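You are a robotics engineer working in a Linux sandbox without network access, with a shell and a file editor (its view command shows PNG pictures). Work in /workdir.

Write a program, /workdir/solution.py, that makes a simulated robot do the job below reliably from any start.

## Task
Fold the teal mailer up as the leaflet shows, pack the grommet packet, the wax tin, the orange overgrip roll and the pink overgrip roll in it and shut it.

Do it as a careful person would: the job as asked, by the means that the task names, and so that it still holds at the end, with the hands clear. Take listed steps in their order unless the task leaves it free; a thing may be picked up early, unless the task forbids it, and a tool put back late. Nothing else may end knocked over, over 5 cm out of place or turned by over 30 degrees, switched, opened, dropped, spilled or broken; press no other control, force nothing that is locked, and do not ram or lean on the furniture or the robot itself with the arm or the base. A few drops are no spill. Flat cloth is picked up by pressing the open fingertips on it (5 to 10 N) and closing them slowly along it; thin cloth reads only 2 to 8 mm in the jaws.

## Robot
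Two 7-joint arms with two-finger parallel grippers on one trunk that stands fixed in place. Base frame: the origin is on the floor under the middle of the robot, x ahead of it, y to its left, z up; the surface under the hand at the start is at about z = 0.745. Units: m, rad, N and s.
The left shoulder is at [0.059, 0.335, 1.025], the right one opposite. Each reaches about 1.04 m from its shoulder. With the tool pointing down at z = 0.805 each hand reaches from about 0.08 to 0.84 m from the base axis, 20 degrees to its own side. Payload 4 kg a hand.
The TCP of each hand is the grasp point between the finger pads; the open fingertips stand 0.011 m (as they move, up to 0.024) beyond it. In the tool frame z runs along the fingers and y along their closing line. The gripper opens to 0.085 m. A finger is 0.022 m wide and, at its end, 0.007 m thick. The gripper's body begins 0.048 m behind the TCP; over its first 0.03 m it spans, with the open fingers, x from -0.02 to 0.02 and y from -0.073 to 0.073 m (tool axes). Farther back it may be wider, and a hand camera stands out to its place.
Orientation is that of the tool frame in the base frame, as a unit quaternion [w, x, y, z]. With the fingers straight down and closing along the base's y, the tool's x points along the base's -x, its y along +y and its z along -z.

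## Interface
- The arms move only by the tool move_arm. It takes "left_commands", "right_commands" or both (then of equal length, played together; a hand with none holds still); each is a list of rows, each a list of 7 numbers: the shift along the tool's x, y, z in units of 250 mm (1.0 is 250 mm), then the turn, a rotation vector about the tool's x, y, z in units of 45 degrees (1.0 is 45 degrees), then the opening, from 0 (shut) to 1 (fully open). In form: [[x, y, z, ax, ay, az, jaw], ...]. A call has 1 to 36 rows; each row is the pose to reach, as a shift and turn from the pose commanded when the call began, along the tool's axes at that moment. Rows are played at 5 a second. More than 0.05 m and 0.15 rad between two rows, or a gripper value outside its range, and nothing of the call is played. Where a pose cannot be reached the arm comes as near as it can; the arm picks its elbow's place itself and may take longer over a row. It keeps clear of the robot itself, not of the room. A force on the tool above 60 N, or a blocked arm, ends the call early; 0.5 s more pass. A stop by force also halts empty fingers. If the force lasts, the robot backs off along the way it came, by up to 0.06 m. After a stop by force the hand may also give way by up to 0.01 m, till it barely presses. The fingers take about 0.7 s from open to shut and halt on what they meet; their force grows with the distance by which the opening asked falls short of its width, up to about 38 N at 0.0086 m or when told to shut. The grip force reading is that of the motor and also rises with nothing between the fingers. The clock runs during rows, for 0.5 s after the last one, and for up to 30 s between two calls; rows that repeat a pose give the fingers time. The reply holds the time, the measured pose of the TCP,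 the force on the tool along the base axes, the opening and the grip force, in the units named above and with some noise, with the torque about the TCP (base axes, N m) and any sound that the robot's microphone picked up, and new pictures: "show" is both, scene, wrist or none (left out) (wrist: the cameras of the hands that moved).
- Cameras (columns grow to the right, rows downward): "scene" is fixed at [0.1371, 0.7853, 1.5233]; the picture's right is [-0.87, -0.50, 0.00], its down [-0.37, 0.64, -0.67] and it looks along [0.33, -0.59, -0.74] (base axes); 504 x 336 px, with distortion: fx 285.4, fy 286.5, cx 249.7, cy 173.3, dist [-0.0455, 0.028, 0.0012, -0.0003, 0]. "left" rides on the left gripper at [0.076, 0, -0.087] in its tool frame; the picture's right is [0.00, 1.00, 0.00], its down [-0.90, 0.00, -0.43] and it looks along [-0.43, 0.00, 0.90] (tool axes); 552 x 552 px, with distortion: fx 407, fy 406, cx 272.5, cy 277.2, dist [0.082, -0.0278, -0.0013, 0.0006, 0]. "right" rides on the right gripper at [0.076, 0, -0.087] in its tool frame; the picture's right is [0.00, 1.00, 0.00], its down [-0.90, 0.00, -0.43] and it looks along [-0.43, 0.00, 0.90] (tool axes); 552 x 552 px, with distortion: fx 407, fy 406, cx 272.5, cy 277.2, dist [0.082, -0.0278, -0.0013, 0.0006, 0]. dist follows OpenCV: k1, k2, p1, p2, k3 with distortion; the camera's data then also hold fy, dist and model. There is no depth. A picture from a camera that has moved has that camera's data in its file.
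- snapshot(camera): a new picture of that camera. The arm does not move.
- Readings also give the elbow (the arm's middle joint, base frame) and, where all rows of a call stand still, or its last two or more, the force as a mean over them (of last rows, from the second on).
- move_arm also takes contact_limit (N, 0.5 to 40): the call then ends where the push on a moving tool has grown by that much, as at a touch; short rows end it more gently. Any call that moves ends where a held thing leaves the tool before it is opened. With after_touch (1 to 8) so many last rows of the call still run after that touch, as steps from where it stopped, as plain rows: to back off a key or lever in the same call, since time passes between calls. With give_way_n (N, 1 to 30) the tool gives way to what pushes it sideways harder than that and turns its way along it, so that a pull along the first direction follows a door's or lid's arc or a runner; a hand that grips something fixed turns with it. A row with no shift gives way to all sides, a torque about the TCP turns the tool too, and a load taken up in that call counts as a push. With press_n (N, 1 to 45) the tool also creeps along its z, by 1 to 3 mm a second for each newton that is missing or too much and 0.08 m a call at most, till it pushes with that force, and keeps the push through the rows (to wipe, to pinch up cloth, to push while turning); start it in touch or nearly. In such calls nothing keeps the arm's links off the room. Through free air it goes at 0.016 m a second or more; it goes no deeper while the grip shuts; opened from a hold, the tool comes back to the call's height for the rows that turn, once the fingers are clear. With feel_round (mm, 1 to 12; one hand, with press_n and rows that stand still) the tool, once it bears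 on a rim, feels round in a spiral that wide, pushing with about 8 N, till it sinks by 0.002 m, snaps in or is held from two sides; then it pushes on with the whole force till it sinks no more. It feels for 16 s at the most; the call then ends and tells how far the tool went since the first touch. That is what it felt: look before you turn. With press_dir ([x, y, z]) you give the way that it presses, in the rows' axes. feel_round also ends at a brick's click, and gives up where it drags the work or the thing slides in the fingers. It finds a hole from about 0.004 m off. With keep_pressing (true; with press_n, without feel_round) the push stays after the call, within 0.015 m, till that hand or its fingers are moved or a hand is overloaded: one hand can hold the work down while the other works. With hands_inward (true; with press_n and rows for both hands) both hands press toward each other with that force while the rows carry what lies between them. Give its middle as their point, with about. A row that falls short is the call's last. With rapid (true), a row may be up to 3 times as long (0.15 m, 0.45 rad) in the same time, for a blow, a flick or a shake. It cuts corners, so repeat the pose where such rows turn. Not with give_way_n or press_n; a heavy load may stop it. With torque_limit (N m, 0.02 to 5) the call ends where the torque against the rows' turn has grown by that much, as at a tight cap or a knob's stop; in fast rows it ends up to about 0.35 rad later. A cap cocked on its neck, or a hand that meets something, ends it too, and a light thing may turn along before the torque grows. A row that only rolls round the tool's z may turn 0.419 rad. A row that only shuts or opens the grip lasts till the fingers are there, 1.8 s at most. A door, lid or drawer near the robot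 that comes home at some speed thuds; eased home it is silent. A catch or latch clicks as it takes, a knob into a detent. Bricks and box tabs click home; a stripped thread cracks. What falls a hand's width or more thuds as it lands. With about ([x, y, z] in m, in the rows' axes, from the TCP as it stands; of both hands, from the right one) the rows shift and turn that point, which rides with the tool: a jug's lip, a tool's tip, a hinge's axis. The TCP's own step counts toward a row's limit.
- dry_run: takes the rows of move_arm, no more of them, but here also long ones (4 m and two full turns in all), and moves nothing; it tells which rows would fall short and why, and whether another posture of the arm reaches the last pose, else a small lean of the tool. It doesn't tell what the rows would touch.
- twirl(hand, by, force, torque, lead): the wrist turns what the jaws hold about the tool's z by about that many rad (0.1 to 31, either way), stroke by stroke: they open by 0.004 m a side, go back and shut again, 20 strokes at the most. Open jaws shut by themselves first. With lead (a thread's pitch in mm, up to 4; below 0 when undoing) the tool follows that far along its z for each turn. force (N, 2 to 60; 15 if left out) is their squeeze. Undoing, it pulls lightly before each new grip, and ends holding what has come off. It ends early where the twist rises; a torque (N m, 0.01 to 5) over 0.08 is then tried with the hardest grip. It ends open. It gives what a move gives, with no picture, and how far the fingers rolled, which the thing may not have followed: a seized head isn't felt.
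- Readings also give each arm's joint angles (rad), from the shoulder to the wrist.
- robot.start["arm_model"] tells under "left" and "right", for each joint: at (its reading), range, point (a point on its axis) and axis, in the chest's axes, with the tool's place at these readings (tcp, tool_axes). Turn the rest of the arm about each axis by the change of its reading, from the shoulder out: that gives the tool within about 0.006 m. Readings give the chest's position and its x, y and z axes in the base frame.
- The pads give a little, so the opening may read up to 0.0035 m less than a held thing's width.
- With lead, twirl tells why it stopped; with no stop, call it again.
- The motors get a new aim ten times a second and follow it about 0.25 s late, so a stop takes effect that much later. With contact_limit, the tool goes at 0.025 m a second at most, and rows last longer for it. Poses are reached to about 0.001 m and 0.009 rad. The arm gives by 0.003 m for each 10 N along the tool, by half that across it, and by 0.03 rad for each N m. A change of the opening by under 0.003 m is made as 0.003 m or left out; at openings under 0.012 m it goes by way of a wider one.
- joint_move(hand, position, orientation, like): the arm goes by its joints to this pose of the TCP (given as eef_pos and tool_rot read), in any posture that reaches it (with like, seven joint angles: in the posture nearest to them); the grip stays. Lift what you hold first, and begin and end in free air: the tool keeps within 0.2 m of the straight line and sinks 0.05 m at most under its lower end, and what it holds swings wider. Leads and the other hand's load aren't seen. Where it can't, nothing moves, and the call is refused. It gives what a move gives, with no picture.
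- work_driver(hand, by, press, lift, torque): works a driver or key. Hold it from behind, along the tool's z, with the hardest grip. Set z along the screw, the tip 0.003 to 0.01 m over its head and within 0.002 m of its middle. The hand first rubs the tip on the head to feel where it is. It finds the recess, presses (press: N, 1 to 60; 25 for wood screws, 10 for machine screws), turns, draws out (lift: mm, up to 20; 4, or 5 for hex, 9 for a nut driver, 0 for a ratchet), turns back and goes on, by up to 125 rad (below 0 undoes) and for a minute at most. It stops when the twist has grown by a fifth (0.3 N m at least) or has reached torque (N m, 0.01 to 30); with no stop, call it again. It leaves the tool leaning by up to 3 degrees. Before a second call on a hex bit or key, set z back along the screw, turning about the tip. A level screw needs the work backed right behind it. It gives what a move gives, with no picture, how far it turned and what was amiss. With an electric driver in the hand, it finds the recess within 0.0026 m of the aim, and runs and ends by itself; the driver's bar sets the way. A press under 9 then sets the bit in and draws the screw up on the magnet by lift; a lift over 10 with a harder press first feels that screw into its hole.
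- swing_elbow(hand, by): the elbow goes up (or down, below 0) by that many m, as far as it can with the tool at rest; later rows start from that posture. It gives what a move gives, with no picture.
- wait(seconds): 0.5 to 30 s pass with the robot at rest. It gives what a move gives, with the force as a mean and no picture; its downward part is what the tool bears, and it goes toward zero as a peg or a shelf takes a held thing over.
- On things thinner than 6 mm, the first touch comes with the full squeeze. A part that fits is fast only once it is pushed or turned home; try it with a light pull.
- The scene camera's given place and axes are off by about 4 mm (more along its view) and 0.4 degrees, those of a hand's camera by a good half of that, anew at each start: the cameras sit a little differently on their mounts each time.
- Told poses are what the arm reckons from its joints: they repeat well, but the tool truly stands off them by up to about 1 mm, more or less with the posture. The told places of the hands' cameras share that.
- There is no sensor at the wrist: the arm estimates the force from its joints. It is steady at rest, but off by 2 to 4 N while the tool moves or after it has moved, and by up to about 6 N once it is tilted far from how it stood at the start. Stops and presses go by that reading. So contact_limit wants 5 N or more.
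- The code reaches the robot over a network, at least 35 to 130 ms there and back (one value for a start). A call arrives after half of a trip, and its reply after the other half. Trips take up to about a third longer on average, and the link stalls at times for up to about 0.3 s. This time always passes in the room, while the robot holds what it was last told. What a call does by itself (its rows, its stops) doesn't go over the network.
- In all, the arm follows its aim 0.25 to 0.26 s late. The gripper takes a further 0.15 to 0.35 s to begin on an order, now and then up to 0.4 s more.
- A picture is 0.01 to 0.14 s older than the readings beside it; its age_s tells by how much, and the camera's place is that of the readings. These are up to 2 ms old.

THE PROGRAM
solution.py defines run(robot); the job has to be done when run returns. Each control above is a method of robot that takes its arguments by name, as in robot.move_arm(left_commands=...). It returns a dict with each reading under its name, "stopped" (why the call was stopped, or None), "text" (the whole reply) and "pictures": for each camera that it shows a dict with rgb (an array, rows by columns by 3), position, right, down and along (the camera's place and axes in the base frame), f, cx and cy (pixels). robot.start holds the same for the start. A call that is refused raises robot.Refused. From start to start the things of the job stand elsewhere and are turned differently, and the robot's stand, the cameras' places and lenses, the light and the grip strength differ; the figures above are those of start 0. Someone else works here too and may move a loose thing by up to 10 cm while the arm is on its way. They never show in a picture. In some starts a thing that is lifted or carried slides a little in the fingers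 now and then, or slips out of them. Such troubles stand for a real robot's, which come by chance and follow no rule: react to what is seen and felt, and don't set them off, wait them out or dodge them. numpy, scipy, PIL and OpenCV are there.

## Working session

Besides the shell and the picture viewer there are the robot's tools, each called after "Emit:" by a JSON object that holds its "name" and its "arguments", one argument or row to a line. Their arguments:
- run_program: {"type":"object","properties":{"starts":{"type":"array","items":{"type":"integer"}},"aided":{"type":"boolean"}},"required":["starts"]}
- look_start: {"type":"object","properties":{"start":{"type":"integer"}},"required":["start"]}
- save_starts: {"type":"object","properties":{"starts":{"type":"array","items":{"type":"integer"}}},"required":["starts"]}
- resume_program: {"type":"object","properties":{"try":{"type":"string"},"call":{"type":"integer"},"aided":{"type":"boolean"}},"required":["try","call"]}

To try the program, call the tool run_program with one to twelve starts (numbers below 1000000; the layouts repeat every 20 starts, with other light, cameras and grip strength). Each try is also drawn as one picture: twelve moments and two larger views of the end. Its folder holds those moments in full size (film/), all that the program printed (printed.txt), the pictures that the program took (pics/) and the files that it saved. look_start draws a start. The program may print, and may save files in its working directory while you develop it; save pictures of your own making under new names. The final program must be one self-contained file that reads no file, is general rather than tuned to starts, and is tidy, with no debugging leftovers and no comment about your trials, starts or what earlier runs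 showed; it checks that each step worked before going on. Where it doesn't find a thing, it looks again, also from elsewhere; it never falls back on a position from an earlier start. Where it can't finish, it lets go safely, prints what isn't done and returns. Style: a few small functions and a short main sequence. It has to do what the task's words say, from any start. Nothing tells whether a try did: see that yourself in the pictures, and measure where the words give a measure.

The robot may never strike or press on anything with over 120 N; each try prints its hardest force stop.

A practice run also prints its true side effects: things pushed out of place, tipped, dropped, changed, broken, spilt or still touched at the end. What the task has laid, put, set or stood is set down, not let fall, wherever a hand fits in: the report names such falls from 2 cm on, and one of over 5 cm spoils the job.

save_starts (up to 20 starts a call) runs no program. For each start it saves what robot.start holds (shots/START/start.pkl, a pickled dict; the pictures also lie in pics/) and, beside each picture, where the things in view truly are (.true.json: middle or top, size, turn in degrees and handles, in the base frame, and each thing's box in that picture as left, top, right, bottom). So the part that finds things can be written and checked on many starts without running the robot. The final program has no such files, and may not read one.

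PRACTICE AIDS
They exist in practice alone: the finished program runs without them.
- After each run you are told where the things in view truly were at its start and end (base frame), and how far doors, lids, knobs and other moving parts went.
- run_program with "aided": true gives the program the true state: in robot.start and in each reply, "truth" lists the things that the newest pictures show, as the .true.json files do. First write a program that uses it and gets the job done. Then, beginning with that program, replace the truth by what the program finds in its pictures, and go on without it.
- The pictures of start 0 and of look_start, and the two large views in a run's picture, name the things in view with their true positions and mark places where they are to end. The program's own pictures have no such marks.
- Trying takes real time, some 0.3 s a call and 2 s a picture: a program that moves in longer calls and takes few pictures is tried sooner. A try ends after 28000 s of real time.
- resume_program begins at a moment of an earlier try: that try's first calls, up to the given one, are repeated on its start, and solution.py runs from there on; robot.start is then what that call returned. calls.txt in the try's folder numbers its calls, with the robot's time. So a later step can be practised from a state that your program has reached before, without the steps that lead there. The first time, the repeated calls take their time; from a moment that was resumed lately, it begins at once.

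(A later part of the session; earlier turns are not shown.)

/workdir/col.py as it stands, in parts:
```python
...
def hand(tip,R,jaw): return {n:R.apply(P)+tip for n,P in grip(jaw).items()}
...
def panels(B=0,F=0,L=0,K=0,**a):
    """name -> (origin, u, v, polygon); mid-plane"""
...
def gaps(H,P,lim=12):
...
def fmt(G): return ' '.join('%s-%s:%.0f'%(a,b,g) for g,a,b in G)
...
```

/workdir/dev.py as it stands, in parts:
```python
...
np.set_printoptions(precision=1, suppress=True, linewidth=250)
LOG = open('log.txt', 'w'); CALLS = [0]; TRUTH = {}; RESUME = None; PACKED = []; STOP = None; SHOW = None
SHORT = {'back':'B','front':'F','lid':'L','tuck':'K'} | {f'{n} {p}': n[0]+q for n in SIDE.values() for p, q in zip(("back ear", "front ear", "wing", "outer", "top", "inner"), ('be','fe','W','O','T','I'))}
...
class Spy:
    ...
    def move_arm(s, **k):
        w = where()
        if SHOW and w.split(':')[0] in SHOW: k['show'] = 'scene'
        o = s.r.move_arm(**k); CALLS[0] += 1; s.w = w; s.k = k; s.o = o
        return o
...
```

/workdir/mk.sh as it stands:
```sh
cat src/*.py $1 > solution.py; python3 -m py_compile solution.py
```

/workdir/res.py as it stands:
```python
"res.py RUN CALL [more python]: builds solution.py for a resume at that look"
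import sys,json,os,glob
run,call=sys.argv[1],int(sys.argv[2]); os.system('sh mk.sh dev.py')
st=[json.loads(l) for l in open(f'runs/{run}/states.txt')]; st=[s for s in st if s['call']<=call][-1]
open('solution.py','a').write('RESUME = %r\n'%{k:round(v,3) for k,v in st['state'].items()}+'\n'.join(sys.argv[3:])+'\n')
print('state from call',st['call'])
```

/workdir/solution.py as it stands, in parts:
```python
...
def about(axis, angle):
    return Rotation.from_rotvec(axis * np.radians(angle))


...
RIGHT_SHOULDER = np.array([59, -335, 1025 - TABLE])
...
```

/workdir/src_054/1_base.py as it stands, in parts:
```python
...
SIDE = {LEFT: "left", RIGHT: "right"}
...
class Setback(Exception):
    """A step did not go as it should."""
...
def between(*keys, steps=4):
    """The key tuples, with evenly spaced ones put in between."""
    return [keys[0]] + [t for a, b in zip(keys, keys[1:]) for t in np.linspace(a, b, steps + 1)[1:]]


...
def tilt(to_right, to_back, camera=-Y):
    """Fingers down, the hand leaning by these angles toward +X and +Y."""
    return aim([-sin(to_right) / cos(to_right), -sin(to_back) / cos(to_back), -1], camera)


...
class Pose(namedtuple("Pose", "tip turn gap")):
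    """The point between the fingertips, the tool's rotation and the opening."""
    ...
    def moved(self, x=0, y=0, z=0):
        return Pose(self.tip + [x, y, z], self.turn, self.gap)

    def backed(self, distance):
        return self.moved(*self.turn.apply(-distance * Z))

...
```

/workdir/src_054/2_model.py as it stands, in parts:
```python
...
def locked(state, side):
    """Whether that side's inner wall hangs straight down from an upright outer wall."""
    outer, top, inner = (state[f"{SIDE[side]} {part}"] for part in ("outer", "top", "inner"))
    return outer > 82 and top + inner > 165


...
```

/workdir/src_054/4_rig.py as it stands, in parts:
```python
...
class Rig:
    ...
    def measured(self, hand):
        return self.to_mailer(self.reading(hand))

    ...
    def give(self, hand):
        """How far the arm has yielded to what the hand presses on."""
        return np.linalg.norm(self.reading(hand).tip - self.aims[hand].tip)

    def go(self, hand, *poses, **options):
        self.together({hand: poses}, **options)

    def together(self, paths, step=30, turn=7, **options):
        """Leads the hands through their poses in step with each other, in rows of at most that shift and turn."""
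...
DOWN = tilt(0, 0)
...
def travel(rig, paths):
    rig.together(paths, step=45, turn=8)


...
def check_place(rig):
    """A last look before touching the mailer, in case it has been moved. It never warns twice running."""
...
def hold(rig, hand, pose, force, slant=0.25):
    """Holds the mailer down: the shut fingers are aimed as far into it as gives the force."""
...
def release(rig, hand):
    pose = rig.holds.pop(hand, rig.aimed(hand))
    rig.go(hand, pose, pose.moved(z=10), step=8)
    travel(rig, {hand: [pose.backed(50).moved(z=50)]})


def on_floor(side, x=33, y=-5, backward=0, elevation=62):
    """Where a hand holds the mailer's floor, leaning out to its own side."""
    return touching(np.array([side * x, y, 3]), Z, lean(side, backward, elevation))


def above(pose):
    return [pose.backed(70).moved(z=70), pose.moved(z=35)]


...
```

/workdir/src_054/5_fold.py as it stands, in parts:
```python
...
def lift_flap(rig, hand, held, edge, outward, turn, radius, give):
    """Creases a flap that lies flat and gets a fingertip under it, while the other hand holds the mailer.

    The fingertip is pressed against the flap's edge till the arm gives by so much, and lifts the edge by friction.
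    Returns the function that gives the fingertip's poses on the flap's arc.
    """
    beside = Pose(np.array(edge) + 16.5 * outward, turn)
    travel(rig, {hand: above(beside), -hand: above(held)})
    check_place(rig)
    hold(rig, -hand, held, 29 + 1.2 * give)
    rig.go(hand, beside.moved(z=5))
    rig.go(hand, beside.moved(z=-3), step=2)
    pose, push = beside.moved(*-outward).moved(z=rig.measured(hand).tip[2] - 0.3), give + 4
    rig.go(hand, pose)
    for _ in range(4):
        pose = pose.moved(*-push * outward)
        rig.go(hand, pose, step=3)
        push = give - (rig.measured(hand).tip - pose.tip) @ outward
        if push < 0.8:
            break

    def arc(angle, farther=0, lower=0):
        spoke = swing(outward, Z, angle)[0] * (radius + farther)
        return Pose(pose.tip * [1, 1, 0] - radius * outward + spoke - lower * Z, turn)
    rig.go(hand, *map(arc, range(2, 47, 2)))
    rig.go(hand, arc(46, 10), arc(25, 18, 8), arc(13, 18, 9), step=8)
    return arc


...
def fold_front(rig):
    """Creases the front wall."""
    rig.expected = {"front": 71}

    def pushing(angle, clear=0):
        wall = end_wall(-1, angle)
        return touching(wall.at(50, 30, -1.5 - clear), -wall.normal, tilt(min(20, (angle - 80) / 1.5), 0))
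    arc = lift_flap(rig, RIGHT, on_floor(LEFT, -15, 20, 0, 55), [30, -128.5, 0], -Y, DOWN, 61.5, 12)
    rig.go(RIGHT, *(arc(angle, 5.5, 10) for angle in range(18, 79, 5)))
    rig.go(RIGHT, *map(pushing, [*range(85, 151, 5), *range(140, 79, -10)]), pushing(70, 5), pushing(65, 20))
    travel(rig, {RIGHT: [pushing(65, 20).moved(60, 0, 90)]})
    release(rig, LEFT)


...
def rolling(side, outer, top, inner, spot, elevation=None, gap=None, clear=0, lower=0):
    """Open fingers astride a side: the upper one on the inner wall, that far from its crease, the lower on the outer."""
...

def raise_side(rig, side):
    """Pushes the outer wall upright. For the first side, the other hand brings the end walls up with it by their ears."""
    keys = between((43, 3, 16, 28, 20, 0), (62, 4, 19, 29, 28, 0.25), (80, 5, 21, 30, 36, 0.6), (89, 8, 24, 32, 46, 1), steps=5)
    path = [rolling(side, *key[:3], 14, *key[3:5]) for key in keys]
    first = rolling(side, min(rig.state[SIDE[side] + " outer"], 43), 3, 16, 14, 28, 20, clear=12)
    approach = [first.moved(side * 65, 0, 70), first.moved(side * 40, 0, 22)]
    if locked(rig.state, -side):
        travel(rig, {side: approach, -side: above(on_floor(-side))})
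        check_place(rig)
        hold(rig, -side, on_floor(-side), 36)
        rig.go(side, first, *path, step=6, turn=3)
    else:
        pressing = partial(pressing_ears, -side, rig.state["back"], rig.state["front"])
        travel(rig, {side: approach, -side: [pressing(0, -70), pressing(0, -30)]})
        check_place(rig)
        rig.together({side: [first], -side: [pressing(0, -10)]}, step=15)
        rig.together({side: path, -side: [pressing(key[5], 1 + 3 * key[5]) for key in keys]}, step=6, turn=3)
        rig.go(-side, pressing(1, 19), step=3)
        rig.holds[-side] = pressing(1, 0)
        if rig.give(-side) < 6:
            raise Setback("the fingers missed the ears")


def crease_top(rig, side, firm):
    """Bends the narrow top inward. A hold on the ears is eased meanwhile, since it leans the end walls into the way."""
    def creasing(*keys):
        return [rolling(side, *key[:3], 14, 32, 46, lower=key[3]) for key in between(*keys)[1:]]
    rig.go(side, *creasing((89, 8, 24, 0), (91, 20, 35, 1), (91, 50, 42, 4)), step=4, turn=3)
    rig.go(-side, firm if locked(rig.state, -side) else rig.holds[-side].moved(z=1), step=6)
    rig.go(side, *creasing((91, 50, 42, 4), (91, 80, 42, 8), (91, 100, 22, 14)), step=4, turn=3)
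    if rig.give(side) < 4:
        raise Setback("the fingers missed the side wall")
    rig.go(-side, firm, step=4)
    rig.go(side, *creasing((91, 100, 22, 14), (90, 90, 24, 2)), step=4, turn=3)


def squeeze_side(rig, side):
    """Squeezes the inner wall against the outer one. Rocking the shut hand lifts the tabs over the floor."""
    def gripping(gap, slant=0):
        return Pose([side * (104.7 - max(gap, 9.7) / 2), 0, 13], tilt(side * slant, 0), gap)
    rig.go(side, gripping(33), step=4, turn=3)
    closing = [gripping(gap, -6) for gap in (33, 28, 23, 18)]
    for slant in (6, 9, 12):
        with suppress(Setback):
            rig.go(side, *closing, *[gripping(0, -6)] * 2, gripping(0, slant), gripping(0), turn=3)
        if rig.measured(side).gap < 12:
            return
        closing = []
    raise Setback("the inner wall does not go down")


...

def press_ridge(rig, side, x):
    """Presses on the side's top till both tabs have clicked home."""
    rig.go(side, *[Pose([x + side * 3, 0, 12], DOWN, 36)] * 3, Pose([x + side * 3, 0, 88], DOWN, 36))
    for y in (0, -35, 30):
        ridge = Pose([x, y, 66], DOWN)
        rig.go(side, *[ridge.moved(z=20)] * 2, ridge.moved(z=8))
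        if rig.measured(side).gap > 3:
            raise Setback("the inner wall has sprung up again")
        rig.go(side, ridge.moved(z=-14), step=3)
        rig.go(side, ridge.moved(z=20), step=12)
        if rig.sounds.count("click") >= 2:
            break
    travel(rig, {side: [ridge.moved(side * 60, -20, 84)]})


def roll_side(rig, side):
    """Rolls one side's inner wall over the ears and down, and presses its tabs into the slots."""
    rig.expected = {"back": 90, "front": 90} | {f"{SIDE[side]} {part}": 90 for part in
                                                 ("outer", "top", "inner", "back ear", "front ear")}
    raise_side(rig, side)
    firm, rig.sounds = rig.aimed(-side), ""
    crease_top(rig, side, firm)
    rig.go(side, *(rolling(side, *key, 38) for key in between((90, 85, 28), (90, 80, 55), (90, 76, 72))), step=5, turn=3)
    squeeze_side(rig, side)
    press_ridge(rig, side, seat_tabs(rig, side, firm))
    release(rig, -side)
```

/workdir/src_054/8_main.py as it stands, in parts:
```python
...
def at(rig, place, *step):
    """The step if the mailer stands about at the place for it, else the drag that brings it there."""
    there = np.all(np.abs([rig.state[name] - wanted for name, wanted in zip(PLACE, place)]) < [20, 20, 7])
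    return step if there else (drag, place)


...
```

```bash
cd /workdir && python3 - <<'EOF'
s=open('src/5_fold.py').read()
old=s[s.index('def raise_side'):s.index('def crease_top')]
new='''def raise_side(rig, side):
    """Pushes the outer wall upright. For the first side, the other hand brings the end walls up by their ears,
    but all the way only once the inner wall has passed the lid's wing."""
    def raising(*keys):
        return [rolling(side, *key[:3], 14, *key[3:]) for key in between(*keys)[1:]]
    start, middle, end = (43, 3, 16, 28, 20), (68, 4, 20, 29, 31), (89, 8, 24, 32, 46)
    first = rolling(side, min(rig.state[SIDE[side] + " outer"], 43), 3, 16, 14, 28, 20, clear=12)
    approach = [first.moved(side * 65, 0, 70), first.moved(side * 40, 0, 22)]
    if locked(rig.state, -side):
        travel(rig, {side: approach, -side: above(on_floor(-side))})
        check_place(rig)
        hold(rig, -side, on_floor(-side), 32)
        rig.go(side, first, *raising(start, start, middle), step=6, turn=3)
    else:
        pressing = partial(pressing_ears, -side, rig.state["back"], rig.state["front"])
        travel(rig, {side: approach, -side: [pressing(0, -70), pressing(0, -30)]})
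        check_place(rig)
        rig.together({side: [first], -side: [pressing(0, -10)]}, step=15)
        rig.together({side: raising(start, start, middle), -side: [pressing(part, 2) for part in np.linspace(0, 0.8, 8)]},
                     step=5, turn=3)
        rig.go(-side, pressing(0.9, 3), pressing(1, 4), pressing(1, 21), step=3)
        rig.holds[-side] = pressing(1, 0)
        if rig.give(-side) < 6:
            raise Setback("the fingers missed the ears")
    rig.go(side, *raising(middle, end), step=5, turn=3)


'''
s=s.replace(old,new)
s=s.replace("hold(rig, -hand, held, 29 + 1.2 * give)","hold(rig, -hand, held, 27 + give)").replace("-Y, DOWN, 61.5, 12)","-Y, DOWN, 61.5, 11)")
open('src/5_fold.py','w').write(s)
s=open('dev.py').read()
s=s.replace("k['show'] = 'scene'","k['show'] = HOW").replace("SHOW = None","SHOW = None; HOW = 'scene'")
open('dev.py','w').write(s)
EOF
python3 res.py 054_start10 241 "SHOW={'raise_side','roll_side','squeeze_side','seat_tabs','press_ridge'}; HOW='both'; STOP=lambda rig: CALLS[0]>12"
```

```text
state from call 241
```

Emit:
{"name": "resume_program", "arguments": {
  "try": "054_start10",
  "call": 241,
  "aided": true
}}

```text
start 10: the program ran to its end; ended at 491 s after 37 calls; force stops 2, the hardest at 60 N; side effects: none; picture: runs/055_start10/film.png
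truly, at the start (base frame, m): teal mailer middle [0.416, 0.162, 0.746], turned -86.0 degrees; grommet packet middle [0.487, -0.274, 0.765], turned -113.0 degrees; teal mailer inside top [0.42, 0.162, 0.748], turned -86.0 degrees; wax tin middle [0.449, -0.349, 0.764], turned -117.0 degrees; orange overgrip roll middle [0.397, -0.229, 0.767], turned -117.0 degrees; pink overgrip roll middle [0.36, -0.304, 0.767], turned -97.0 degrees; teal mailer right back ear middle [0.52, 0.038, 0.746], turned to 0.0 degrees (shut 90.0, open 0.0); teal mailer back wall middle [0.514, 0.168, 0.746], turned to -0.0 degrees (shut 90.0, open 0.0); teal mailer right lid wing middle [0.619, 0.058, 0.746], turned to 0.0 degrees (shut 90.0, open 0.0); order board middle [0.425, -0.29, 0.749], turned -117.0 degrees; teal mailer lid middle [0.61, 0.174, 0.746], turned to 0.0 degrees (shut 90.0, open 0.0); teal mailer right outer wall middle [0.424, 0.027, 0.746], turned to 0.0 degrees (shut 90.0, open 0.0); teal mailer right wall top middle [0.426, -0.008, 0.746], turned to 0.0 degrees (shut 90.0, open 0.0); red scrap tray middle [0.541, -0.525, 0.759], turned -90.0 degrees; teal mailer right inner wall middle [0.428, -0.042, 0.746], turned to 0.0 degrees (shut 90.0, open 0.0); teal mailer tuck flap middle [0.702, 0.179, 0.746], turned to -0.0 degrees (shut 90.0, open 0.0)
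truly, at the end (base frame, m): teal mailer middle [0.468, 0.32, 0.746], turned -77.0 degrees; grommet packet middle [0.487, -0.274, 0.765], turned -113.0 degrees; teal mailer inside top [0.472, 0.321, 0.748], turned -77.0 degrees; wax tin middle [0.449, -0.349, 0.764], turned -117.0 degrees; orange overgrip roll middle [0.397, -0.229, 0.767], turned -117.0 degrees; pink overgrip roll middle [0.36, -0.304, 0.767], turned -97.0 degrees; teal mailer tuck flap middle [0.533, 0.335, 0.967], turned to 0.1 degrees (shut 90.0, open 0.0); teal mailer right lid wing middle [0.558, 0.222, 0.876], turned to -0.4 degrees (shut 90.0, open 0.0); teal mailer left lid wing middle [0.509, 0.448, 0.876], turned to -3.9 degrees (shut 90.0, open 0.0); teal mailer lid middle [0.533, 0.335, 0.874], turned to -1.2 degrees (shut 90.0, open 0.0); teal mailer left wall top middle [0.446, 0.418, 0.809], turned to 92.8 degrees (shut 90.0, open 0.0); teal mailer right inner wall middle [0.508, 0.14, 0.805], turned to 17.4 degrees (shut 90.0, open 0.0); teal mailer right front ear middle [0.454, 0.212, 0.777], turned to 83.8 degrees (shut 90.0, open 0.0); teal mailer right wall top middle [0.503, 0.164, 0.78], turned to -0.4 degrees (shut 90.0, open 0.0); teal mailer left front ear middle [0.41, 0.41, 0.777], turned to 89.6 degrees (shut 90.0, open 0.0); teal mailer left outer wall middle [0.446, 0.421, 0.778], turned to 89.6 degrees (shut 90.0, open 0.0)
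truly, parts that move: teal mailer right back ear turns from 90 (shut) to 0 (open) degrees: 0 at the start, -1.3 to 155.6 on the way, 86.5 at the end; teal mailer back wall turns from 90 (shut) to 0 (open) degrees: -0 at the start, -0.1 to 94.9 on the way, 90.9 at the end; teal mailer right lid wing turns from 90 (shut) to 0 (open) degrees: 0 at the start, -0.4 to 0.4 on the way, -0.4 at the end; teal mailer lid turns from 90 (shut) to 0 (open) degrees: 0 at the start, -1.5 to 7 on the way, -1.2 at the end; teal mailer right outer wall turns from 90 (shut) to 0 (open) degrees: 0 at the start, 0 to 92.6 on the way, 30.5 at the end; teal mailer right wall top turns from 90 (shut) to 0 (open) degrees: 0 at the start, -0.7 to 12.8 on the way, -0.4 at the end; teal mailer right inner wall turns from 90 (shut) to 0 (open) degrees: 0 at the start, -0.1 to 39.5 on the way, 17.4 at the end; teal mailer tuck flap turns from 90 (shut) to 0 (open) degrees: -0 at the start, -0 to 0.2 on the way, 0.1 at the end
```

```bash
cd /workdir; W=330 ./lg 055 'raise_side|crease_top|roll_side|squeeze|seat|ridge|^==' | sed 's/q\[[^]]*\]//; s/TRUE x=\([0-9]*\) y=\([0-9]*\) yaw=-[0-9]*/\1,\2/' | cut -c1-220
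```

```text
--- 055_start10
==look #8 t=437 cpu=0.4 468,320 lfe=79 lW=5 lT=3 lI=17 rbe=82 rfe=79 rO=43 rI=18 | ERR x-0.1 y+2.0 yaw+0.3
#9 raise_side:832 L[-223 0 65] d[0.1 -0.1 -0.2] g21 F[0 0 4]  R[109 3 100] d[0.2 -0.7 -0.2] g77 F[0 -1 0] 468,320 lfe=79 lW=5 lO=43 lT=3 lI=17 rbe=82 rfe=79 rO=43 rI=18
#13 raise_side:834 L[-183 0 43] d[0.5 0.4 -0.3] g21 F[0 0 4]  R[109 4 80] d[0.1 0.1 -0.6] g77 F[0 0 1] 468,320 lbe=82 lfe=79 lW=5 lO=43 lT=3 lI=17 rbe=82 rfe=79 rO=43 rI=18
#14 raise_side:835 L[-140 0 67] d[0.3 -0.2 0.1] g30 F[0 0 2] R[101 1 57] d[0.5 -0.1 2.7] g21 F[0 -1 4] 468,320 lbe=82 lfe=85 lW=5 lO=67 lT=5 lI=17 rbe=89 rfe=83 rO=43 rI=18
#15 raise_side:837 R[98 3 45] d[-2.6 2.8 15.8] g16 F[2 -2 21] 468,320 lbe=82 lfe=88 lW=5 lO=67 lT=5 lI=17 rbe=92 rfe=86 rO=27 rI=18
#16 raise_side:841 L[-110 0 65] d[-0.5 -0.1 0.7] g46 F[-3 1 3] Rhold F[1 -2 20] 468,320 lbe=82 lfe=90 lW=-3 lO=87 lT=9 lI=24 rbe=92 rfe=86 rO=27 rI=18
#17 crease_top:848 L[-95 0 50] d[-0.4 -0.2 4.1] g47 F[-1 0 12] Rhold F[0 1 16]
#18 crease_top:849 R[101 0 53] d[0.4 -0.1 1.4] g14 F[1 0 3]
#19 crease_top:850 L[-94 0 38] d[1.5 -0.1 14.8] g50 F[2 -3 35] Rhold F[0 1 3]
#20 crease_top:853 R[99 5 45] d[-1.6 4.7 15.1] g15 F[2 0 17]
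#21 crease_top:854 L[-95 0 41] d[0.7 0.1 2.3] g47 F[1 -2 8] Rhold F[1 0 17]
#22 roll_side:902 L[-89 0 34] d[0.3 -0.4 0.8] g29 F[-2 2 2] Rhold F[1 0 17] 468,320 lbe=82 lfe=90 lW=-3 lO=88 lT=92 lI=54 rbe=92 rfe=85 rO=32 rI=18
#23 squeeze_side:861 L[-87 0 13] d[0.7 -0.5 -0.4] g32 F[0 2 3] Rhold F[1 0 17] 468,320 lbe=82 lfe=90 lW=-3 lO=89 lT=98 lI=58 rbe=92 rfe=85 rO=32 rI=18
#24 squeeze_side:865 L[-98 0 13] d[1.4 0 0.3] g9 F[4 0 3] Rhold F[0 0 17] 468,320 lbe=82 lfe=90 lW=-3 lO=90 lT=71 lI=109 rbe=92 rfe=85 rO=32 rI=18
#25 seat_tabs:876 L[-103 0 10] d[3 -0.1 1.6] g15 F[4 2 4] R[97 3 44] d[-4 3.4 14.7] g15 F[-1 1 17] 467,322 lbe=82 lfe=90 lW=-3 lO=90 lT=76 lI=104 rbe=92 rfe=85 rO=32 rI=18
#26 press_ridge:882 L[-102 0 88] d[-0.3 -0.4 -0.2] g36 F[0 1 0] Rhold F[-1 1 17] 467,322 lbe=82 lfe=90 lW=-4 lO=90 lT=76 lI=103 rbe=92 rfe=85 rO=31 rI=18
#27 press_ridge:885 L[-98 -1 74] d[0.1 -0.6 -0.1] g0 F[0 2 1] Rhold F[-1 1 17] 467,322 lbe=82 lfe=90 lW=-4 lO=90 lT=76 lI=103 rbe=92 rfe=85 rO=31 rI=18
#28 press_ridge:888 L[-97 0 65] d[1 -0.3 13.1] g0 F[-2 -6 30] Rhold F[-2 2 16] heard: click, click 467,322 lbe=82 lfe=90 lW=-4 lO=90 lT=94 lI=86 rbe=92 rfe=85 rO=31 rI=17
#29 press_ridge:889 L[-98 0 86] d[0 -0.4 -0.4] g0 F[0 1 -1] Rhold F[0 1 17] 467,322 lbe=82 lfe=90 lW=-4 lO=90 lT=93 lI=86 rbe=92 rfe=85 rO=31 rI=17
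#30 press_ridge:892 L[-158 -20 150] d[0.5 -0.2 -0] g0 F[1 2 0] Rhold F[0 1 17] 467,322 B=91 F=90 lbe=82 lfe=90 lW=-4 lO=90 lT=93 lI=86 rbe=92 rfe=85 rO=31 rI=17
==look #37 t=491 cpu=3.2 468,320 B=91 F=90 L=-1 lbe=82 lfe=90 lW=-4 lO=90 lT=93 lI=86 rbe=92 rfe=84 rO=31 rI=17 | ERR x+1.1 y+2.0 yaw-0.9 lbe+8.5 lW+9.1 lT-3.3 lI+3.5 rbe-10.5 rfe-3.7 rO+12.4
```

```bash
cd /workdir && python3 - <<'EOF'
s=open('src/5_fold.py').read()
old=s[s.index('def squeeze_side'):s.index('def press_ridge')]
new='''def gripping(side, x, gap=0, slant=0):
    """A grip from above on a side wall, with the middle of the pads that far out."""
    return Pose([side * x, 0, 31], tilt(side * slant, 0), gap).backed(-18)


def squeeze_side(rig, side):
    """Squeezes the inner wall against the outer one. Rocking the shut hand outward lifts the tabs over the floor."""
    rig.go(side, gripping(side, 88, 33), step=4, turn=3)
    closing = [gripping(side, 103 - gap / 2, gap, -6) for gap in (33, 28, 23, 18)]
    for slant in (6, 9, 12):
        with suppress(Setback):
            rig.go(side, *closing, *(gripping(side, 99.8 + s / 3, 0, s) for s in (-6, -6, slant, 0)), turn=3)
        if rig.measured(side).gap < 12:
            return abs(rig.measured(side).tip[0])
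        closing = []
    raise Setback("the inner wall does not go down")


def seat_tabs(rig, side, x, firm):
    """Rocks the shut hand inward, which drives the tabs into the slots, and takes a new grip till both have clicked."""
    rig.go(-side, firm, step=4)
    for _ in range(3):
        rig.go(side, gripping(side, x), gripping(side, x, 0, -9), turn=3)
        rig.go(side, *[gripping(side, x + 1, 18, -9)] * 3, gripping(side, x + 4, 18), turn=3)
        if rig.sounds.count("click") >= 2:
            break
        rig.go(side, *[gripping(side, x)] * 3)


'''
s=s.replace(old,new)
old=s[s.index('def press_ridge'):s.index('def roll_side')]
s=s.replace(old,'''def press_ridge(rig, side, x):
    """Presses on the side's top, so that the tabs go all the way in."""
    rig.go(side, *[gripping(side, x + 10, 36)] * 3, gripping(side, x + 10, 36).moved(z=75))
    for y in (0, -35, 30):
        ridge = Pose([side * x, y, 66], DOWN)
        rig.go(side, *[ridge.moved(z=20)] * 2, ridge.moved(z=8))
        if rig.measured(side).gap > 3:
            raise Setback("the inner wall has sprung up again")
        rig.go(side, ridge.moved(z=-12), step=3)
        rig.go(side, ridge.moved(z=20), step=12)
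        if rig.sounds.count("click") >= 2:
            break
    travel(rig, {side: [ridge.moved(side * 60, -20, 84)]})


''')
s=s.replace('''    squeeze_side(rig, side)
    press_ridge(rig, side, seat_tabs(rig, side, firm))
''','''    x = squeeze_side(rig, side)
    seat_tabs(rig, side, x, firm)
    press_ridge(rig, side, x)
''')
open('src/5_fold.py','w').write(s)
EOF
python3 res.py 054_start10 241 "SHOW={'roll_side','squeeze_side','seat_tabs','press_ridge'}; HOW='both'; STOP=lambda rig: CALLS[0]>55"
```

```text
state from call 241
```

Emit:
{"name": "resume_program", "arguments": {
  "try": "054_start10",
  "call": 241,
  "aided": true
}}

```text
start 10: the program ran to its end; ended at 550 s after 71 calls; force stops 0; side effects: none; picture: runs/056_start10/film.png
truly, at the start (base frame, m): teal mailer middle [0.416, 0.162, 0.746], turned -86.0 degrees; grommet packet middle [0.487, -0.274, 0.765], turned -113.0 degrees; teal mailer inside top [0.42, 0.162, 0.748], turned -86.0 degrees; wax tin middle [0.449, -0.349, 0.764], turned -117.0 degrees; orange overgrip roll middle [0.397, -0.229, 0.767], turned -117.0 degrees; pink overgrip roll middle [0.36, -0.304, 0.767], turned -97.0 degrees; teal mailer right back ear middle [0.52, 0.038, 0.746], turned to 0.0 degrees (shut 90.0, open 0.0); teal mailer back wall middle [0.514, 0.168, 0.746], turned to -0.0 degrees (shut 90.0, open 0.0); teal mailer right lid wing middle [0.619, 0.058, 0.746], turned to 0.0 degrees (shut 90.0, open 0.0); order board middle [0.425, -0.29, 0.749], turned -117.0 degrees; teal mailer lid middle [0.61, 0.174, 0.746], turned to 0.0 degrees (shut 90.0, open 0.0); teal mailer right outer wall middle [0.424, 0.027, 0.746], turned to 0.0 degrees (shut 90.0, open 0.0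); teal mailer right wall top middle [0.426, -0.008, 0.746], turned to 0.0 degrees (shut 90.0, open 0.0); red scrap tray middle [0.541, -0.525, 0.759], turned -90.0 degrees; teal mailer right inner wall middle [0.428, -0.042, 0.746], turned to 0.0 degrees (shut 90.0, open 0.0); teal mailer tuck flap middle [0.702, 0.179, 0.746], turned to -0.0 degrees (shut 90.0, open 0.0)
truly, at the end (base frame, m): teal mailer middle [0.471, 0.322, 0.746], turned -76.0 degrees; grommet packet middle [0.487, -0.274, 0.765], turned -113.0 degrees; teal mailer inside top [0.474, 0.323, 0.748], turned -76.0 degrees; wax tin middle [0.449, -0.349, 0.764], turned -117.0 degrees; orange overgrip roll middle [0.397, -0.229, 0.767], turned -117.0 degrees; pink overgrip roll middle [0.36, -0.304, 0.767], turned -97.0 degrees; teal mailer tuck flap middle [0.536, 0.338, 0.967], turned to 0.1 degrees (shut 90.0, open 0.0); teal mailer left lid wing middle [0.508, 0.451, 0.876], turned to -3.9 degrees (shut 90.0, open 0.0); teal mailer right lid wing middle [0.563, 0.226, 0.876], turned to -0.5 degrees (shut 90.0, open 0.0); teal mailer lid middle [0.535, 0.338, 0.874], turned to -1.1 degrees (shut 90.0, open 0.0); teal mailer right wall top middle [0.495, 0.225, 0.81], turned to 83.0 degrees (shut 90.0, open 0.0); teal mailer left wall top middle [0.446, 0.419, 0.81], turned to 89.7 degrees (shut 90.0, open 0.0); teal mailer right front ear middle [0.459, 0.216, 0.777], turned to 89.6 degrees (shut 90.0, open 0.0); teal mailer left front ear middle [0.41, 0.41, 0.777], turned to 89.6 degrees (shut 90.0, open 0.0); teal mailer right inner wall middle [0.494, 0.228, 0.779], turned to 96.3 degrees (shut 90.0, open 0.0); teal mailer right outer wall middle [0.496, 0.221, 0.778], turned to 89.6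 degrees (shut 90.0, open 0.0)
truly, parts that move: teal mailer right back ear turns from 90 (shut) to 0 (open) degrees: 0 at the start, 0 to 91.5 on the way, 89.7 at the end; teal mailer back wall turns from 90 (shut) to 0 (open) degrees: -0 at the start, -0 to 91.2 on the way, 90.6 at the end; teal mailer right lid wing turns from 90 (shut) to 0 (open) degrees: 0 at the start, -0.5 to 0.3 on the way, -0.5 at the end; teal mailer lid turns from 90 (shut) to 0 (open) degrees: 0 at the start, -1.5 to 0 on the way, -1.1 at the end; teal mailer right outer wall turns from 90 (shut) to 0 (open) degrees: 0 at the start, 0 to 90.4 on the way, 89.6 at the end; teal mailer right wall top turns from 90 (shut) to 0 (open) degrees: 0 at the start, -0.4 to 99.1 on the way, 83 at the end; teal mailer right inner wall turns from 90 (shut) to 0 (open) degrees: 0 at the start, 0 to 110.6 on the way, 96.3 at the end; teal mailer tuck flap turns from 90 (shut) to 0 (open) degrees: -0 at the start, -0 to 0.1 on the way, 0.1 at the end
```

```bash
cd /workdir; W=330 ./lg 056 'roll_side|squeeze|seat|ridge|^==' | sed 's/q\[[^]]*\]//; s/TRUE x=\([0-9]*\) y=\([0-9]*\) yaw=-[0-9]*/\1,\2/; s/ [lr][bf]e=[0-9]*//g; s/lW=[-0-9]*//' | cut -c1-220
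```

```text
--- 056_start10
==look #8 t=437 cpu=0.4 468,320  lT=3 lI=17 rO=43 rI=18 | ERR x-0.3 y+1.8 yaw+0.3
#22 roll_side:908 L[-90 0 34] d[-0.2 0.1 0.4] g28 F[-3 0 2] Rhold F[1 1 19] 468,320  lO=88 lT=87 lI=60 rO=36 rI=18
#23 squeeze_side:864 L[-87 -1 14] d[0.6 -0.6 0.8] g32 F[-1 1 4] Rhold F[1 1 19] 468,320  lO=89 lT=97 lI=59 rO=36 rI=18
#24 squeeze_side:868 L[-99 0 14] d[1 0.2 0.9] g9 F[3 2 8] Rhold F[1 1 18] 468,320  lO=90 lT=72 lI=109 rO=36 rI=18
#25 seat_tabs:877 R[99 4 44] d[-1.9 4.4 14.6] g14 F[1 1 17] 468,320  lO=90 lT=72 lI=109 rO=36 rI=18
#26 seat_tabs:879 L[-100 0 16] d[1.8 0.1 2.8] g12 F[-3 0 8] Rhold F[2 0 17] heard: click, click 468,320 tilt=1  lO=90 lT=80 lI=100 rO=36 rI=18
#27 seat_tabs:880 L[-103 0 12] d[0.2 -0.1 -0.6] g18 F[1 1 0] Rhold F[2 0 17] 468,320  lO=90 lT=81 lI=98 rO=36 rI=18
#28 press_ridge:888 L[-109 -1 88] d[0.1 -0.7 0.2] g36 F[0 1 -1] Rhold F[2 0 16] 468,320  lO=90 lT=81 lI=98 rO=36 rI=18
#29 press_ridge:891 L[-99 0 74] d[0.1 -0.2 -0.4] g0 F[0 2 2] Rhold F[2 0 16] 468,320  lO=90 lT=81 lI=98 rO=36 rI=17
#30 press_ridge:894 L[-98 0 65] d[0.7 0 11.4] g0 F[-3 -4 28] Rhold F[1 1 16] 468,320  lO=90 lT=90 lI=90 rO=36 rI=17
#31 press_ridge:895 L[-98 0 86] d[0.6 -0.4 -0.1] g0 F[-1 1 -1] Rhold F[2 0 17] 468,320  lO=90 lT=90 lI=90 rO=36 rI=17
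#32 press_ridge:898 L[-159 -20 150] d[0.2 -0.1 -0.3] g0 F[0 2 0] Rhold F[2 0 17] 468,320 B=91 F=90  lO=90 lT=90 lI=90 rO=36 rI=17
==look #39 t=493 cpu=3.2 467,320 B=91 F=90 L=-1  lO=90 lT=90 lI=90 rO=36 rI=17 | ERR x+0.6 y+1.1 yaw-0.2 lW+9.3 rbe-10.1 rfe-4.1 rO+7.1
#54 roll_side:908 Lhold F[-1 -3 32] R[92 0 34] d[2.3 -0.2 1.2] g27 F[5 -1 3] 467,320 B=91 F=89 L=-1  lO=90 lT=90 lI=90 rO=90 rT=99 rI=48
#55 squeeze_side:864 Lhold F[0 -3 32] R[89 0 17] d[1.4 -0 3.7] g34 F[2 -2 4] 467,320 B=91 F=89 L=-1  lO=90 lT=90 lI=90 rO=90 rT=99 rI=53
#56 squeeze_side:868 Lhold F[-1 -1 31] R[101 2 16] d[0.9 1.9 3] g9 F[3 0 4] 468,321 B=91 F=89 L=-1  lO=90 lT=90 lI=90 rO=90 rT=70 rI=111
#57 seat_tabs:877 L[-34 -4 7] d[0.6 1.1 12.4] g0 F[-1 -1 32] 468,321 B=91 F=89 L=-1  lO=90 lT=90 lI=90 rO=90 rT=70 rI=110
#58 seat_tabs:879 Lhold F[-4 1 32] R[99 9 16] d[-4.1 8.8 2.4] g13 F[17 -7 4] heard: click, click 472,324 B=91 F=89 L=-1  lO=90 lT=90 lI=90 rO=90 rT=80 rI=100
#59 seat_tabs:880 Lhold F[-3 1 30] R[103 -2 11] d[-2 -1.5 -1.6] g18 F[-4 0 -2] 472,324 B=91 F=89 L=-1  lO=90 lT=90 lI=90 rO=90 rT=83 rI=98
#60 press_ridge:888 Lhold F[-3 1 30] R[111 -1 88] d[-0 -0.5 0.3] g36 F[0 0 1] 472,323 B=91 F=89 L=-1  lO=90 lT=90 lI=90 rO=90 rT=83 rI=96
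#61 press_ridge:891 Lhold F[-3 1 30] R[101 -1 74] d[0.1 -1 0.1] g0 F[0 0 1] 472,323 B=91 F=89 L=-1  lO=90 lT=90 lI=90 rO=90 rT=83 rI=96
#62 press_ridge:894 Lhold F[-3 1 30] R[100 0 66] d[-0.5 0.1 11.9] g0 F[3 -4 16] 472,323 B=91 F=89 L=-1  lO=90 lT=90 lI=90 rO=90 rT=83 rI=96
#63 press_ridge:895 Lhold F[-3 1 30] R[101 0 86] d[-0 -0.2 -0.3] g0 F[0 -2 -1] 472,323 B=91 F=89 L=-1  lO=90 lT=90 lI=90 rO=90 rT=83 rI=96
#64 press_ridge:898 Lhold F[-3 1 30] R[161 -20 150] d[-0.2 0.4 0.2] g0 F[1 -1 0] 472,323 B=91 F=89 L=-1  lO=90 lT=90 lI=90 rO=90 rT=83 rI=96
==look #71 t=550 cpu=0.4 471,322 B=91 F=89 L=-1  lO=90 lT=90 lI=90 rO=90 rT=83 rI=96 | ERR x+0.5 y+2.0 yaw-0.2 lW+8.6 rT+6.6 rI-6.3
```

```bash
cd /workdir && python3 - <<'EOF'
s=open('src/5_fold.py').read()
old=s[s.index('def crease_top'):s.index('def gripping')]
new='''def crease_top(rig, side, firm):
    """Bends the narrow top inward. A hold on the ears is eased meanwhile, since it leans the end walls into the way.

    A side that has been rolled before needs no pressure, but the lower finger's support.
    """
    fresh = rig.state[SIDE[side] + " top"] + rig.state[SIDE[side] + " inner"] < 80

    def creasing(*keys):
        return [rolling(side, *key[:3], 14, 32, 46 if fresh else 41, lower=key[3] * fresh) for key in between(*keys)[1:]]
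    rig.go(side, *creasing((89, 8, 24, 0), (91, 20, 35, 1), (91, 50, 42, 4)), step=4, turn=3)
    rig.go(-side, firm if locked(rig.state, -side) else rig.holds[-side].moved(z=1), step=6)
    rig.go(side, *creasing((91, 50, 42, 4), (91, 80, 42, 8), (91, 100, 22, 14)), step=4, turn=3)
    if fresh and rig.give(side) < 4:
        raise Setback("the fingers missed the side wall")
    rig.go(-side, firm, step=4)
    rig.go(side, *creasing((91, 100, 22, 14), (90, 90, 24, 2)), step=4, turn=3)


'''
s=s.replace(old,new)
old=s[s.index('def press_ridge'):s.index('def roll_side')]
s=s.replace(old,'''def press_ridge(rig, side, x):
    """Presses on the side's top, so that the tabs go all the way in."""
    ridge = Pose([side * x, 0, 66], DOWN)
    rig.go(side, *[gripping(side, x + 10, 36)] * 3, gripping(side, x + 10, 36).moved(z=75), *[ridge.moved(z=20)] * 4)
    hold(rig, side, ridge, 28, 0)
    release(rig, side)


''')
open('src/5_fold.py','w').write(s)
s=open('src/8_main.py').read()
s=s.replace("< [20, 20, 7])","< [13, 13, 6])")
open('src/8_main.py','w').write(s)
EOF
python3 res.py 054_start10 275 "SHOW={'crease_top','roll_side','squeeze_side','seat_tabs','press_ridge'}; HOW='both'; STOP=lambda rig: CALLS[0]>70; FOLDING_PLACE=(462,318,-79)"
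```

```text
state from call 275
```

Emit:
{"name": "resume_program", "arguments": {
  "try": "054_start10",
  "call": 275,
  "aided": true
}}

```text
start 10: the program ran to its end; ended at 625 s after 78 calls; force stops 0; side effects: none; picture: runs/057_start10/film.png
truly, at the start (base frame, m): teal mailer middle [0.416, 0.162, 0.746], turned -86.0 degrees; grommet packet middle [0.487, -0.274, 0.765], turned -113.0 degrees; teal mailer inside top [0.42, 0.162, 0.748], turned -86.0 degrees; wax tin middle [0.449, -0.349, 0.764], turned -117.0 degrees; orange overgrip roll middle [0.397, -0.229, 0.767], turned -117.0 degrees; pink overgrip roll middle [0.36, -0.304, 0.767], turned -97.0 degrees; teal mailer right back ear middle [0.52, 0.038, 0.746], turned to 0.0 degrees (shut 90.0, open 0.0); teal mailer back wall middle [0.514, 0.168, 0.746], turned to -0.0 degrees (shut 90.0, open 0.0); teal mailer right lid wing middle [0.619, 0.058, 0.746], turned to 0.0 degrees (shut 90.0, open 0.0); order board middle [0.425, -0.29, 0.749], turned -117.0 degrees; teal mailer lid middle [0.61, 0.174, 0.746], turned to 0.0 degrees (shut 90.0, open 0.0); teal mailer right outer wall middle [0.424, 0.027, 0.746], turned to 0.0 degrees (shut 90.0, open 0.0); teal mailer right wall top middle [0.426, -0.008, 0.746], turned to 0.0 degrees (shut 90.0, open 0.0); red scrap tray middle [0.541, -0.525, 0.759], turned -90.0 degrees; teal mailer right inner wall middle [0.428, -0.042, 0.746], turned to 0.0 degrees (shut 90.0, open 0.0); teal mailer tuck flap middle [0.702, 0.179, 0.746], turned to -0.0 degrees (shut 90.0, open 0.0)
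truly, at the end (base frame, m): teal mailer middle [0.471, 0.324, 0.746], turned -78.0 degrees; grommet packet middle [0.487, -0.274, 0.765], turned -113.0 degrees; teal mailer inside top [0.475, 0.325, 0.748], turned -78.0 degrees; wax tin middle [0.449, -0.349, 0.764], turned -117.0 degrees; orange overgrip roll middle [0.397, -0.229, 0.767], turned -117.0 degrees; pink overgrip roll middle [0.36, -0.304, 0.767], turned -97.0 degrees; teal mailer tuck flap middle [0.536, 0.338, 0.967], turned to 0.1 degrees (shut 90.0, open 0.0); teal mailer left lid wing middle [0.513, 0.451, 0.876], turned to -3.8 degrees (shut 90.0, open 0.0); teal mailer right lid wing middle [0.56, 0.225, 0.876], turned to -0.6 degrees (shut 90.0, open 0.0); teal mailer lid middle [0.536, 0.338, 0.874], turned to -1.1 degrees (shut 90.0, open 0.0); teal mailer right wall top middle [0.492, 0.226, 0.809], turned to 90.6 degrees (shut 90.0, open 0.0); teal mailer left wall top middle [0.45, 0.422, 0.81], turned to 89.0 degrees (shut 90.0, open 0.0); teal mailer right front ear middle [0.455, 0.219, 0.777], turned to 89.6 degrees (shut 90.0, open 0.0); teal mailer left front ear middle [0.414, 0.414, 0.777], turned to 89.6 degrees (shut 90.0, open 0.0); teal mailer right outer wall middle [0.492, 0.223, 0.778], turned to 89.6 degrees (shut 90.0, open 0.0); teal mailer right inner wall middle [0.491, 0.23, 0.778], turned to 88.8 degrees (shut 90.0, open 0.0)
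truly, parts that move: teal mailer right back ear turns from 90 (shut) to 0 (open) degrees: 0 at the start, 0 to 95.2 on the way, 90 at the end; teal mailer back wall turns from 90 (shut) to 0 (open) degrees: -0 at the start, -0 to 91.5 on the way, 90.6 at the end; teal mailer right lid wing turns from 90 (shut) to 0 (open) degrees: 0 at the start, -0.6 to 0.3 on the way, -0.6 at the end; teal mailer lid turns from 90 (shut) to 0 (open) degrees: 0 at the start, -1.5 to 0 on the way, -1.1 at the end; teal mailer right outer wall turns from 90 (shut) to 0 (open) degrees: 0 at the start, 0 to 90.4 on the way, 89.6 at the end; teal mailer right wall top turns from 90 (shut) to 0 (open) degrees: 0 at the start, -0.4 to 99.3 on the way, 90.6 at the end; teal mailer right inner wall turns from 90 (shut) to 0 (open) degrees: 0 at the start, 0 to 110.8 on the way, 88.8 at the end; teal mailer tuck flap turns from 90 (shut) to 0 (open) degrees: -0 at the start, -0 to 0.1 on the way, 0.1 at the end
```

```bash
cd /workdir; W=330 ./lg 057 'crease_top|roll_side|squeeze|seat|ridge|^==' | sed 's/q\[[^]]*\]//; s/TRUE x=\([0-9]*\) y=\([0-9]*\) yaw=-[0-9]*/\1,\2/; s/ [lr][bf]e=[0-9]*//g; s/lW=[-0-9]*//' | cut -c1-220
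```

```text
--- 057_start10
==look #8 t=500 cpu=3.4 468,323 L=-1  lT=51 lI=57 rI=17 | ERR x-1.0 y+1.3 yaw-0.4 lfe+10.7 lW+9.2 lT-42.3 lI+40.0
#17 crease_top:853 L[-98 1 53] d[-4.2 0.8 0.8] g42 F[-7 0 7] Rhold F[1 0 18] 468,323 L=-1  lO=82 lT=50 lI=57 rO=34 rI=17
#18 crease_top:854 R[100 0 53] d[-0.7 0.3 1.4] g14 F[0 -1 4] 468,319 L=-1  lO=80 lT=50 lI=57 rO=34 rI=17
#19 crease_top:855 L[-93 1 46] d[0.9 0.7 6.6] g42 F[1 1 18] Rhold F[0 -1 3] 468,319 L=-1  lO=81 lT=39 lI=73 rO=34 rI=17
#20 crease_top:858 R[99 4 44] d[-2 4.1 14.9] g15 F[2 -1 18] 468,319 L=-1  lO=81 lT=51 lI=73 rO=34 rI=17
#21 crease_top:859 L[-93 0 43] d[0.7 -0.4 0.2] g41 F[1 -1 4] Rhold F[2 -1 18] 468,319 L=-1  lO=79 lT=53 lI=68 rO=34 rI=17
#22 roll_side:906 L[-88 0 33] d[1.7 0.2 -0.1] g29 F[4 3 1] Rhold F[1 0 18] 468,319 L=-1  lO=88 lT=45 lI=104 rO=34 rI=17
#23 squeeze_side:869 L[-88 0 13] d[0.3 0.2 0.2] g32 F[0 1 3] Rhold F[2 0 17] 468,319 L=-1  lO=88 lT=62 lI=98 rO=34 rI=17
#24 squeeze_side:873 L[-100 0 12] d[0.2 0.3 -0.7] g9 F[1 3 1] Rhold F[1 0 18] 466,323 L=-1  lO=90 lT=68 lI=112 rO=34 rI=17
#25 seat_tabs:882 R[97 3 44] d[-3.7 2.6 14.8] g15 F[1 0 19] 466,323 L=-1  lO=90 lT=68 lI=112 rO=34 rI=17
#26 seat_tabs:884 L[-100 1 16] d[2 0.6 2.6] g12 F[-2 -1 8] Rhold F[2 1 19] 466,323 tilt=1 L=-1  lO=90 lT=76 lI=104 rO=34 rI=17
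#27 seat_tabs:885 L[-104 0 13] d[-0.1 0.1 -0.5] g19 F[1 1 0] Rhold F[0 1 18] 466,323 tilt=1 L=-1  lO=90 lT=77 lI=103 rO=34 rI=17
#28 seat_tabs:888 L[-100 0 12] d[-0.3 0.4 -0.6] g9 F[-1 2 1] Rhold F[0 1 18] 466,323 L=-1  lO=90 lT=78 lI=103 rO=34 rI=17
#29 seat_tabs:884 L[-100 1 16] d[2.1 0.9 2.9] g12 F[-4 -1 7] Rhold F[2 -1 18] heard: click, click 467,323 tilt=2 L=-1  lO=90 lT=80 lI=100 rO=34 rI=17
#30 seat_tabs:885 L[-103 0 13] d[0.6 -0.1 -0.5] g18 F[0 1 0] Rhold F[0 0 17] 467,323 L=-1  lO=90 lT=80 lI=99 rO=34 rI=17
#31 press_ridge:894 L[-100 0 85] d[-0.2 -0.3 -0.7] g0 F[-2 1 1] Rhold F[0 0 17] 467,324 L=-1  lO=90 lT=80 lI=99 rO=34 rI=17
==look #44 t=564 cpu=3.0 467,322 L=-2  lO=90 lT=89 lI=99 rO=34 rI=17 | ERR x+0.8 y+1.8 yaw-0.5 lW+8.7 lI-8.8 rbe-10.4 rfe-4.6 rO+7.4
#54 crease_top:853 Lhold F[-1 -4 32] R[95 0 49] d[0.3 0.2 2.8] g47 F[2 -2 6] 467,322 B=91 F=89 L=-2  lO=90 lT=89 lI=90 rO=90 rT=53 rI=36
#55 crease_top:854 L[-34 -5 7] d[0.8 0.4 12.8] g0 F[-1 -4 32] 467,322 B=91 F=89 L=-1  lO=90 lT=89 lI=90 rO=90 rT=55 rI=36
#56 crease_top:855 Lhold F[-1 -4 32] R[94 1 34] d[-1.5 1.2 10.8] g48 F[0 -4 15] 467,323 B=91 F=89 L=-1  lO=90 lT=89 lI=90 rO=90 rT=99 rI=24
#57 crease_top:858 L[-34 -5 7] d[0.8 0.5 12.8] g0 F[-1 -4 32] 467,323 B=91 F=89 L=-1  lO=90 lT=89 lI=90 rO=90 rT=99 rI=24
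#58 crease_top:859 Lhold F[-1 -4 33] R[95 1 40] d[0.1 1.1 1.2] g47 F[-2 0 2] 467,323 B=91 F=89 L=-1  lO=90 lT=89 lI=90 rO=87 rT=87 rI=25
#59 roll_side:906 Lhold F[-1 -4 32] R[90 1 34] d[0.9 0.5 1.2] g30 F[4 -1 2] 467,323 B=91 F=89 L=-1  lO=90 lT=89 lI=90 rO=90 rT=99 rI=43
#60 squeeze_side:869 Lhold F[-1 -4 32] R[89 0 13] d[1.4 -0.3 0.3] g34 F[2 -2 2] 467,323 B=91 F=89 L=-1  lO=90 lT=89 lI=90 rO=90 rT=98 rI=56
#61 squeeze_side:873 Lhold F[-1 -2 30] R[101 2 14] d[1.2 1.7 1.1] g9 F[2 1 3] 469,323 B=91 F=89 L=-1  lO=90 lT=89 lI=90 rO=90 rT=69 rI=111
#62 seat_tabs:882 L[-34 -3 7] d[0.5 2 13] g0 F[-1 -2 29] 469,323 B=91 F=89 L=-1  lO=90 lT=89 lI=90 rO=90 rT=69 rI=111
#63 seat_tabs:884 Lhold F[-3 1 28] R[100 8 13] d[-3.5 7.7 0] g13 F[14 -2 4]  heard: click, click 472,326 B=91 F=89 L=-1  lO=90 lT=89 lI=90 rO=90 rT=80 rI=100
#64 seat_tabs:885 Lhold F[-3 1 29] R[103 0 11] d[-2.2 -0.4 -1.7] g18 F[-3 -1 -1] 472,326 B=91 F=89 L=-1  lO=90 lT=89 lI=90 rO=90 rT=82 rI=98
#65 press_ridge:894 Lhold F[-2 1 29] R[100 0 86] d[-0.7 0.3 -0] g0 F[0 -1 0] 472,325 B=91 F=89 L=-1  lO=90 lT=89 lI=90 rO=90 rT=82 rI=97
==look #78 t=625 cpu=0.4 471,324 B=91 F=89 L=-1  lO=90 lT=89 lI=90 rO=90 rT=91 rI=89 | ERR x+0.6 y+2.5 yaw-0.3 lW+8.0
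```

```bash
cd /workdir && sh mk.sh && sed -n '70,120p' fake.py; cat > t11.py <<'EOF'
from solution import *
import col
R=gripping(1,100,0,-9); HR=col.hand(R.tip,R.turn,0.15)
for x,y,b,e in ((33,-5,0,62),(40,-5,0,62),(33,-5,0,56),(33,-5,-20,60),(33,10,-20,58),(36,0,0,58),(33,-5,15,58)):
    p=on_floor(-1,x,y,b,e); H=col.hand(p.tip,p.turn,0)
    print(x,y,b,e,col.between(H,HR),col.fmt(col.gaps(H,col.panels(B=90,F=90,be=90,fe=90,lO=90,lT=90,lI=90,rO=60),lim=20)[:3]))
for place in ((450,315,-80),(463,328,-74),(463,328,-86),(470,322,-78)):
    w=about(Z,place[2]).apply(R.backed(334).tip)+[place[0],place[1],0]; print(place,np.linalg.norm(w-RIGHT_SHOULDER))
EOF
python3 t11.py
```

```text
def fake_sight(rig,thing,pose,near=None):
    pictures_from(rig,{RIGHT:pose})
    if pose is S.OVER_MAILER: return Pose([*S.SLOTS[thing.name],0],Rotation.identity())
    t=[t for c in('scene','right') for t in json.load(open(f'shots/{LAYOUT}/pics/000_{c}.true.json'))['things'] if t['name']==thing.name][0]
    return rig.to_mailer(Pose([1000*t['centre'][0],1000*t['centre'][1],9],about(Z,t['yaw'] if thing is S.PACKET else 0)))
S.sight=fake_sight
if __name__=='__main__':
    collide=sys.argv[1]=='c'; only=sys.argv[2]
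    if only=='early':
        S.fold_front=lambda rig:(_ for _ in ()).throw(KeyError("early")); S.back_off=lambda rig:0
    if only in('pack','sides'):
        done=dict(back=90,front=90)|{n:90 for n in HINGES if n.split()[-1] in('ear','outer','top','inner')} if only=='pack' else dict(back=57,front=64)|{n:66 for n in HINGES if 'ear' in n}
        def survey(rig): unwind(rig); rig.state=FLAT|done|dict(zip(PLACE,S.PACKING_PLACE if only=='pack' else S.FOLDING_PLACE)); look(rig)
        S.survey=survey; S.shutting=lambda rig:None
        if only=='sides': S.packing=lambda rig:None
    for i in map(int,sys.argv[3:]):
        LAYOUT=i; f=main(i,collide); print('layout',i,col.LAY[i],f.calls,'calls',f.rows,'rows')
        for k,d in f.rec.items():
            o=['%s %.2f@%d'%(n,v,l) for n,(v,l) in d.items() if (n.endswith('err') and v<-1) or (n[1]=='j' and v<.2) or (n=='hands' and v<45) or n.startswith('gap') or (n=='maxy' and v<-.72)]
            if o: print('  ',k,', '.join(o))
33 -5 0 62 (np.float64(34.611596657773966), 'cam') pad-table:3 link-F:7 link-L:8
40 -5 0 62 (np.float64(40.835887844951834), 'cam') link2-lI:3 pad-table:3 link2-lT:3
33 -5 0 56 (np.float64(46.12587959381906), 'cam') link2-lI:1 link2-lT:1 pad-table:3
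33 -5 -20 60 (np.float64(35.29609434509702), 'cam') link-F:-4 link-lI:0 link-lT:0
33 10 -20 58 (np.float64(38.89771975620658), 'cam') link-lI:-3 link-lT:-3 link2-lI:0
36 0 0 58 (np.float64(44.748294374146575), 'cam') link2-lI:1 link2-lT:1 link-L:3
33 -5 15 58 (np.float64(39.386070068446266), 'cam') link-L:-3 link-lI:0 link2-lI:0
(450, 315, -80) 723.9125420766908
(463, 328, -74) 745.7430993975258
(463, 328, -86) 738.4353620320217
(470, 322, -78) 742.1314880025869
```

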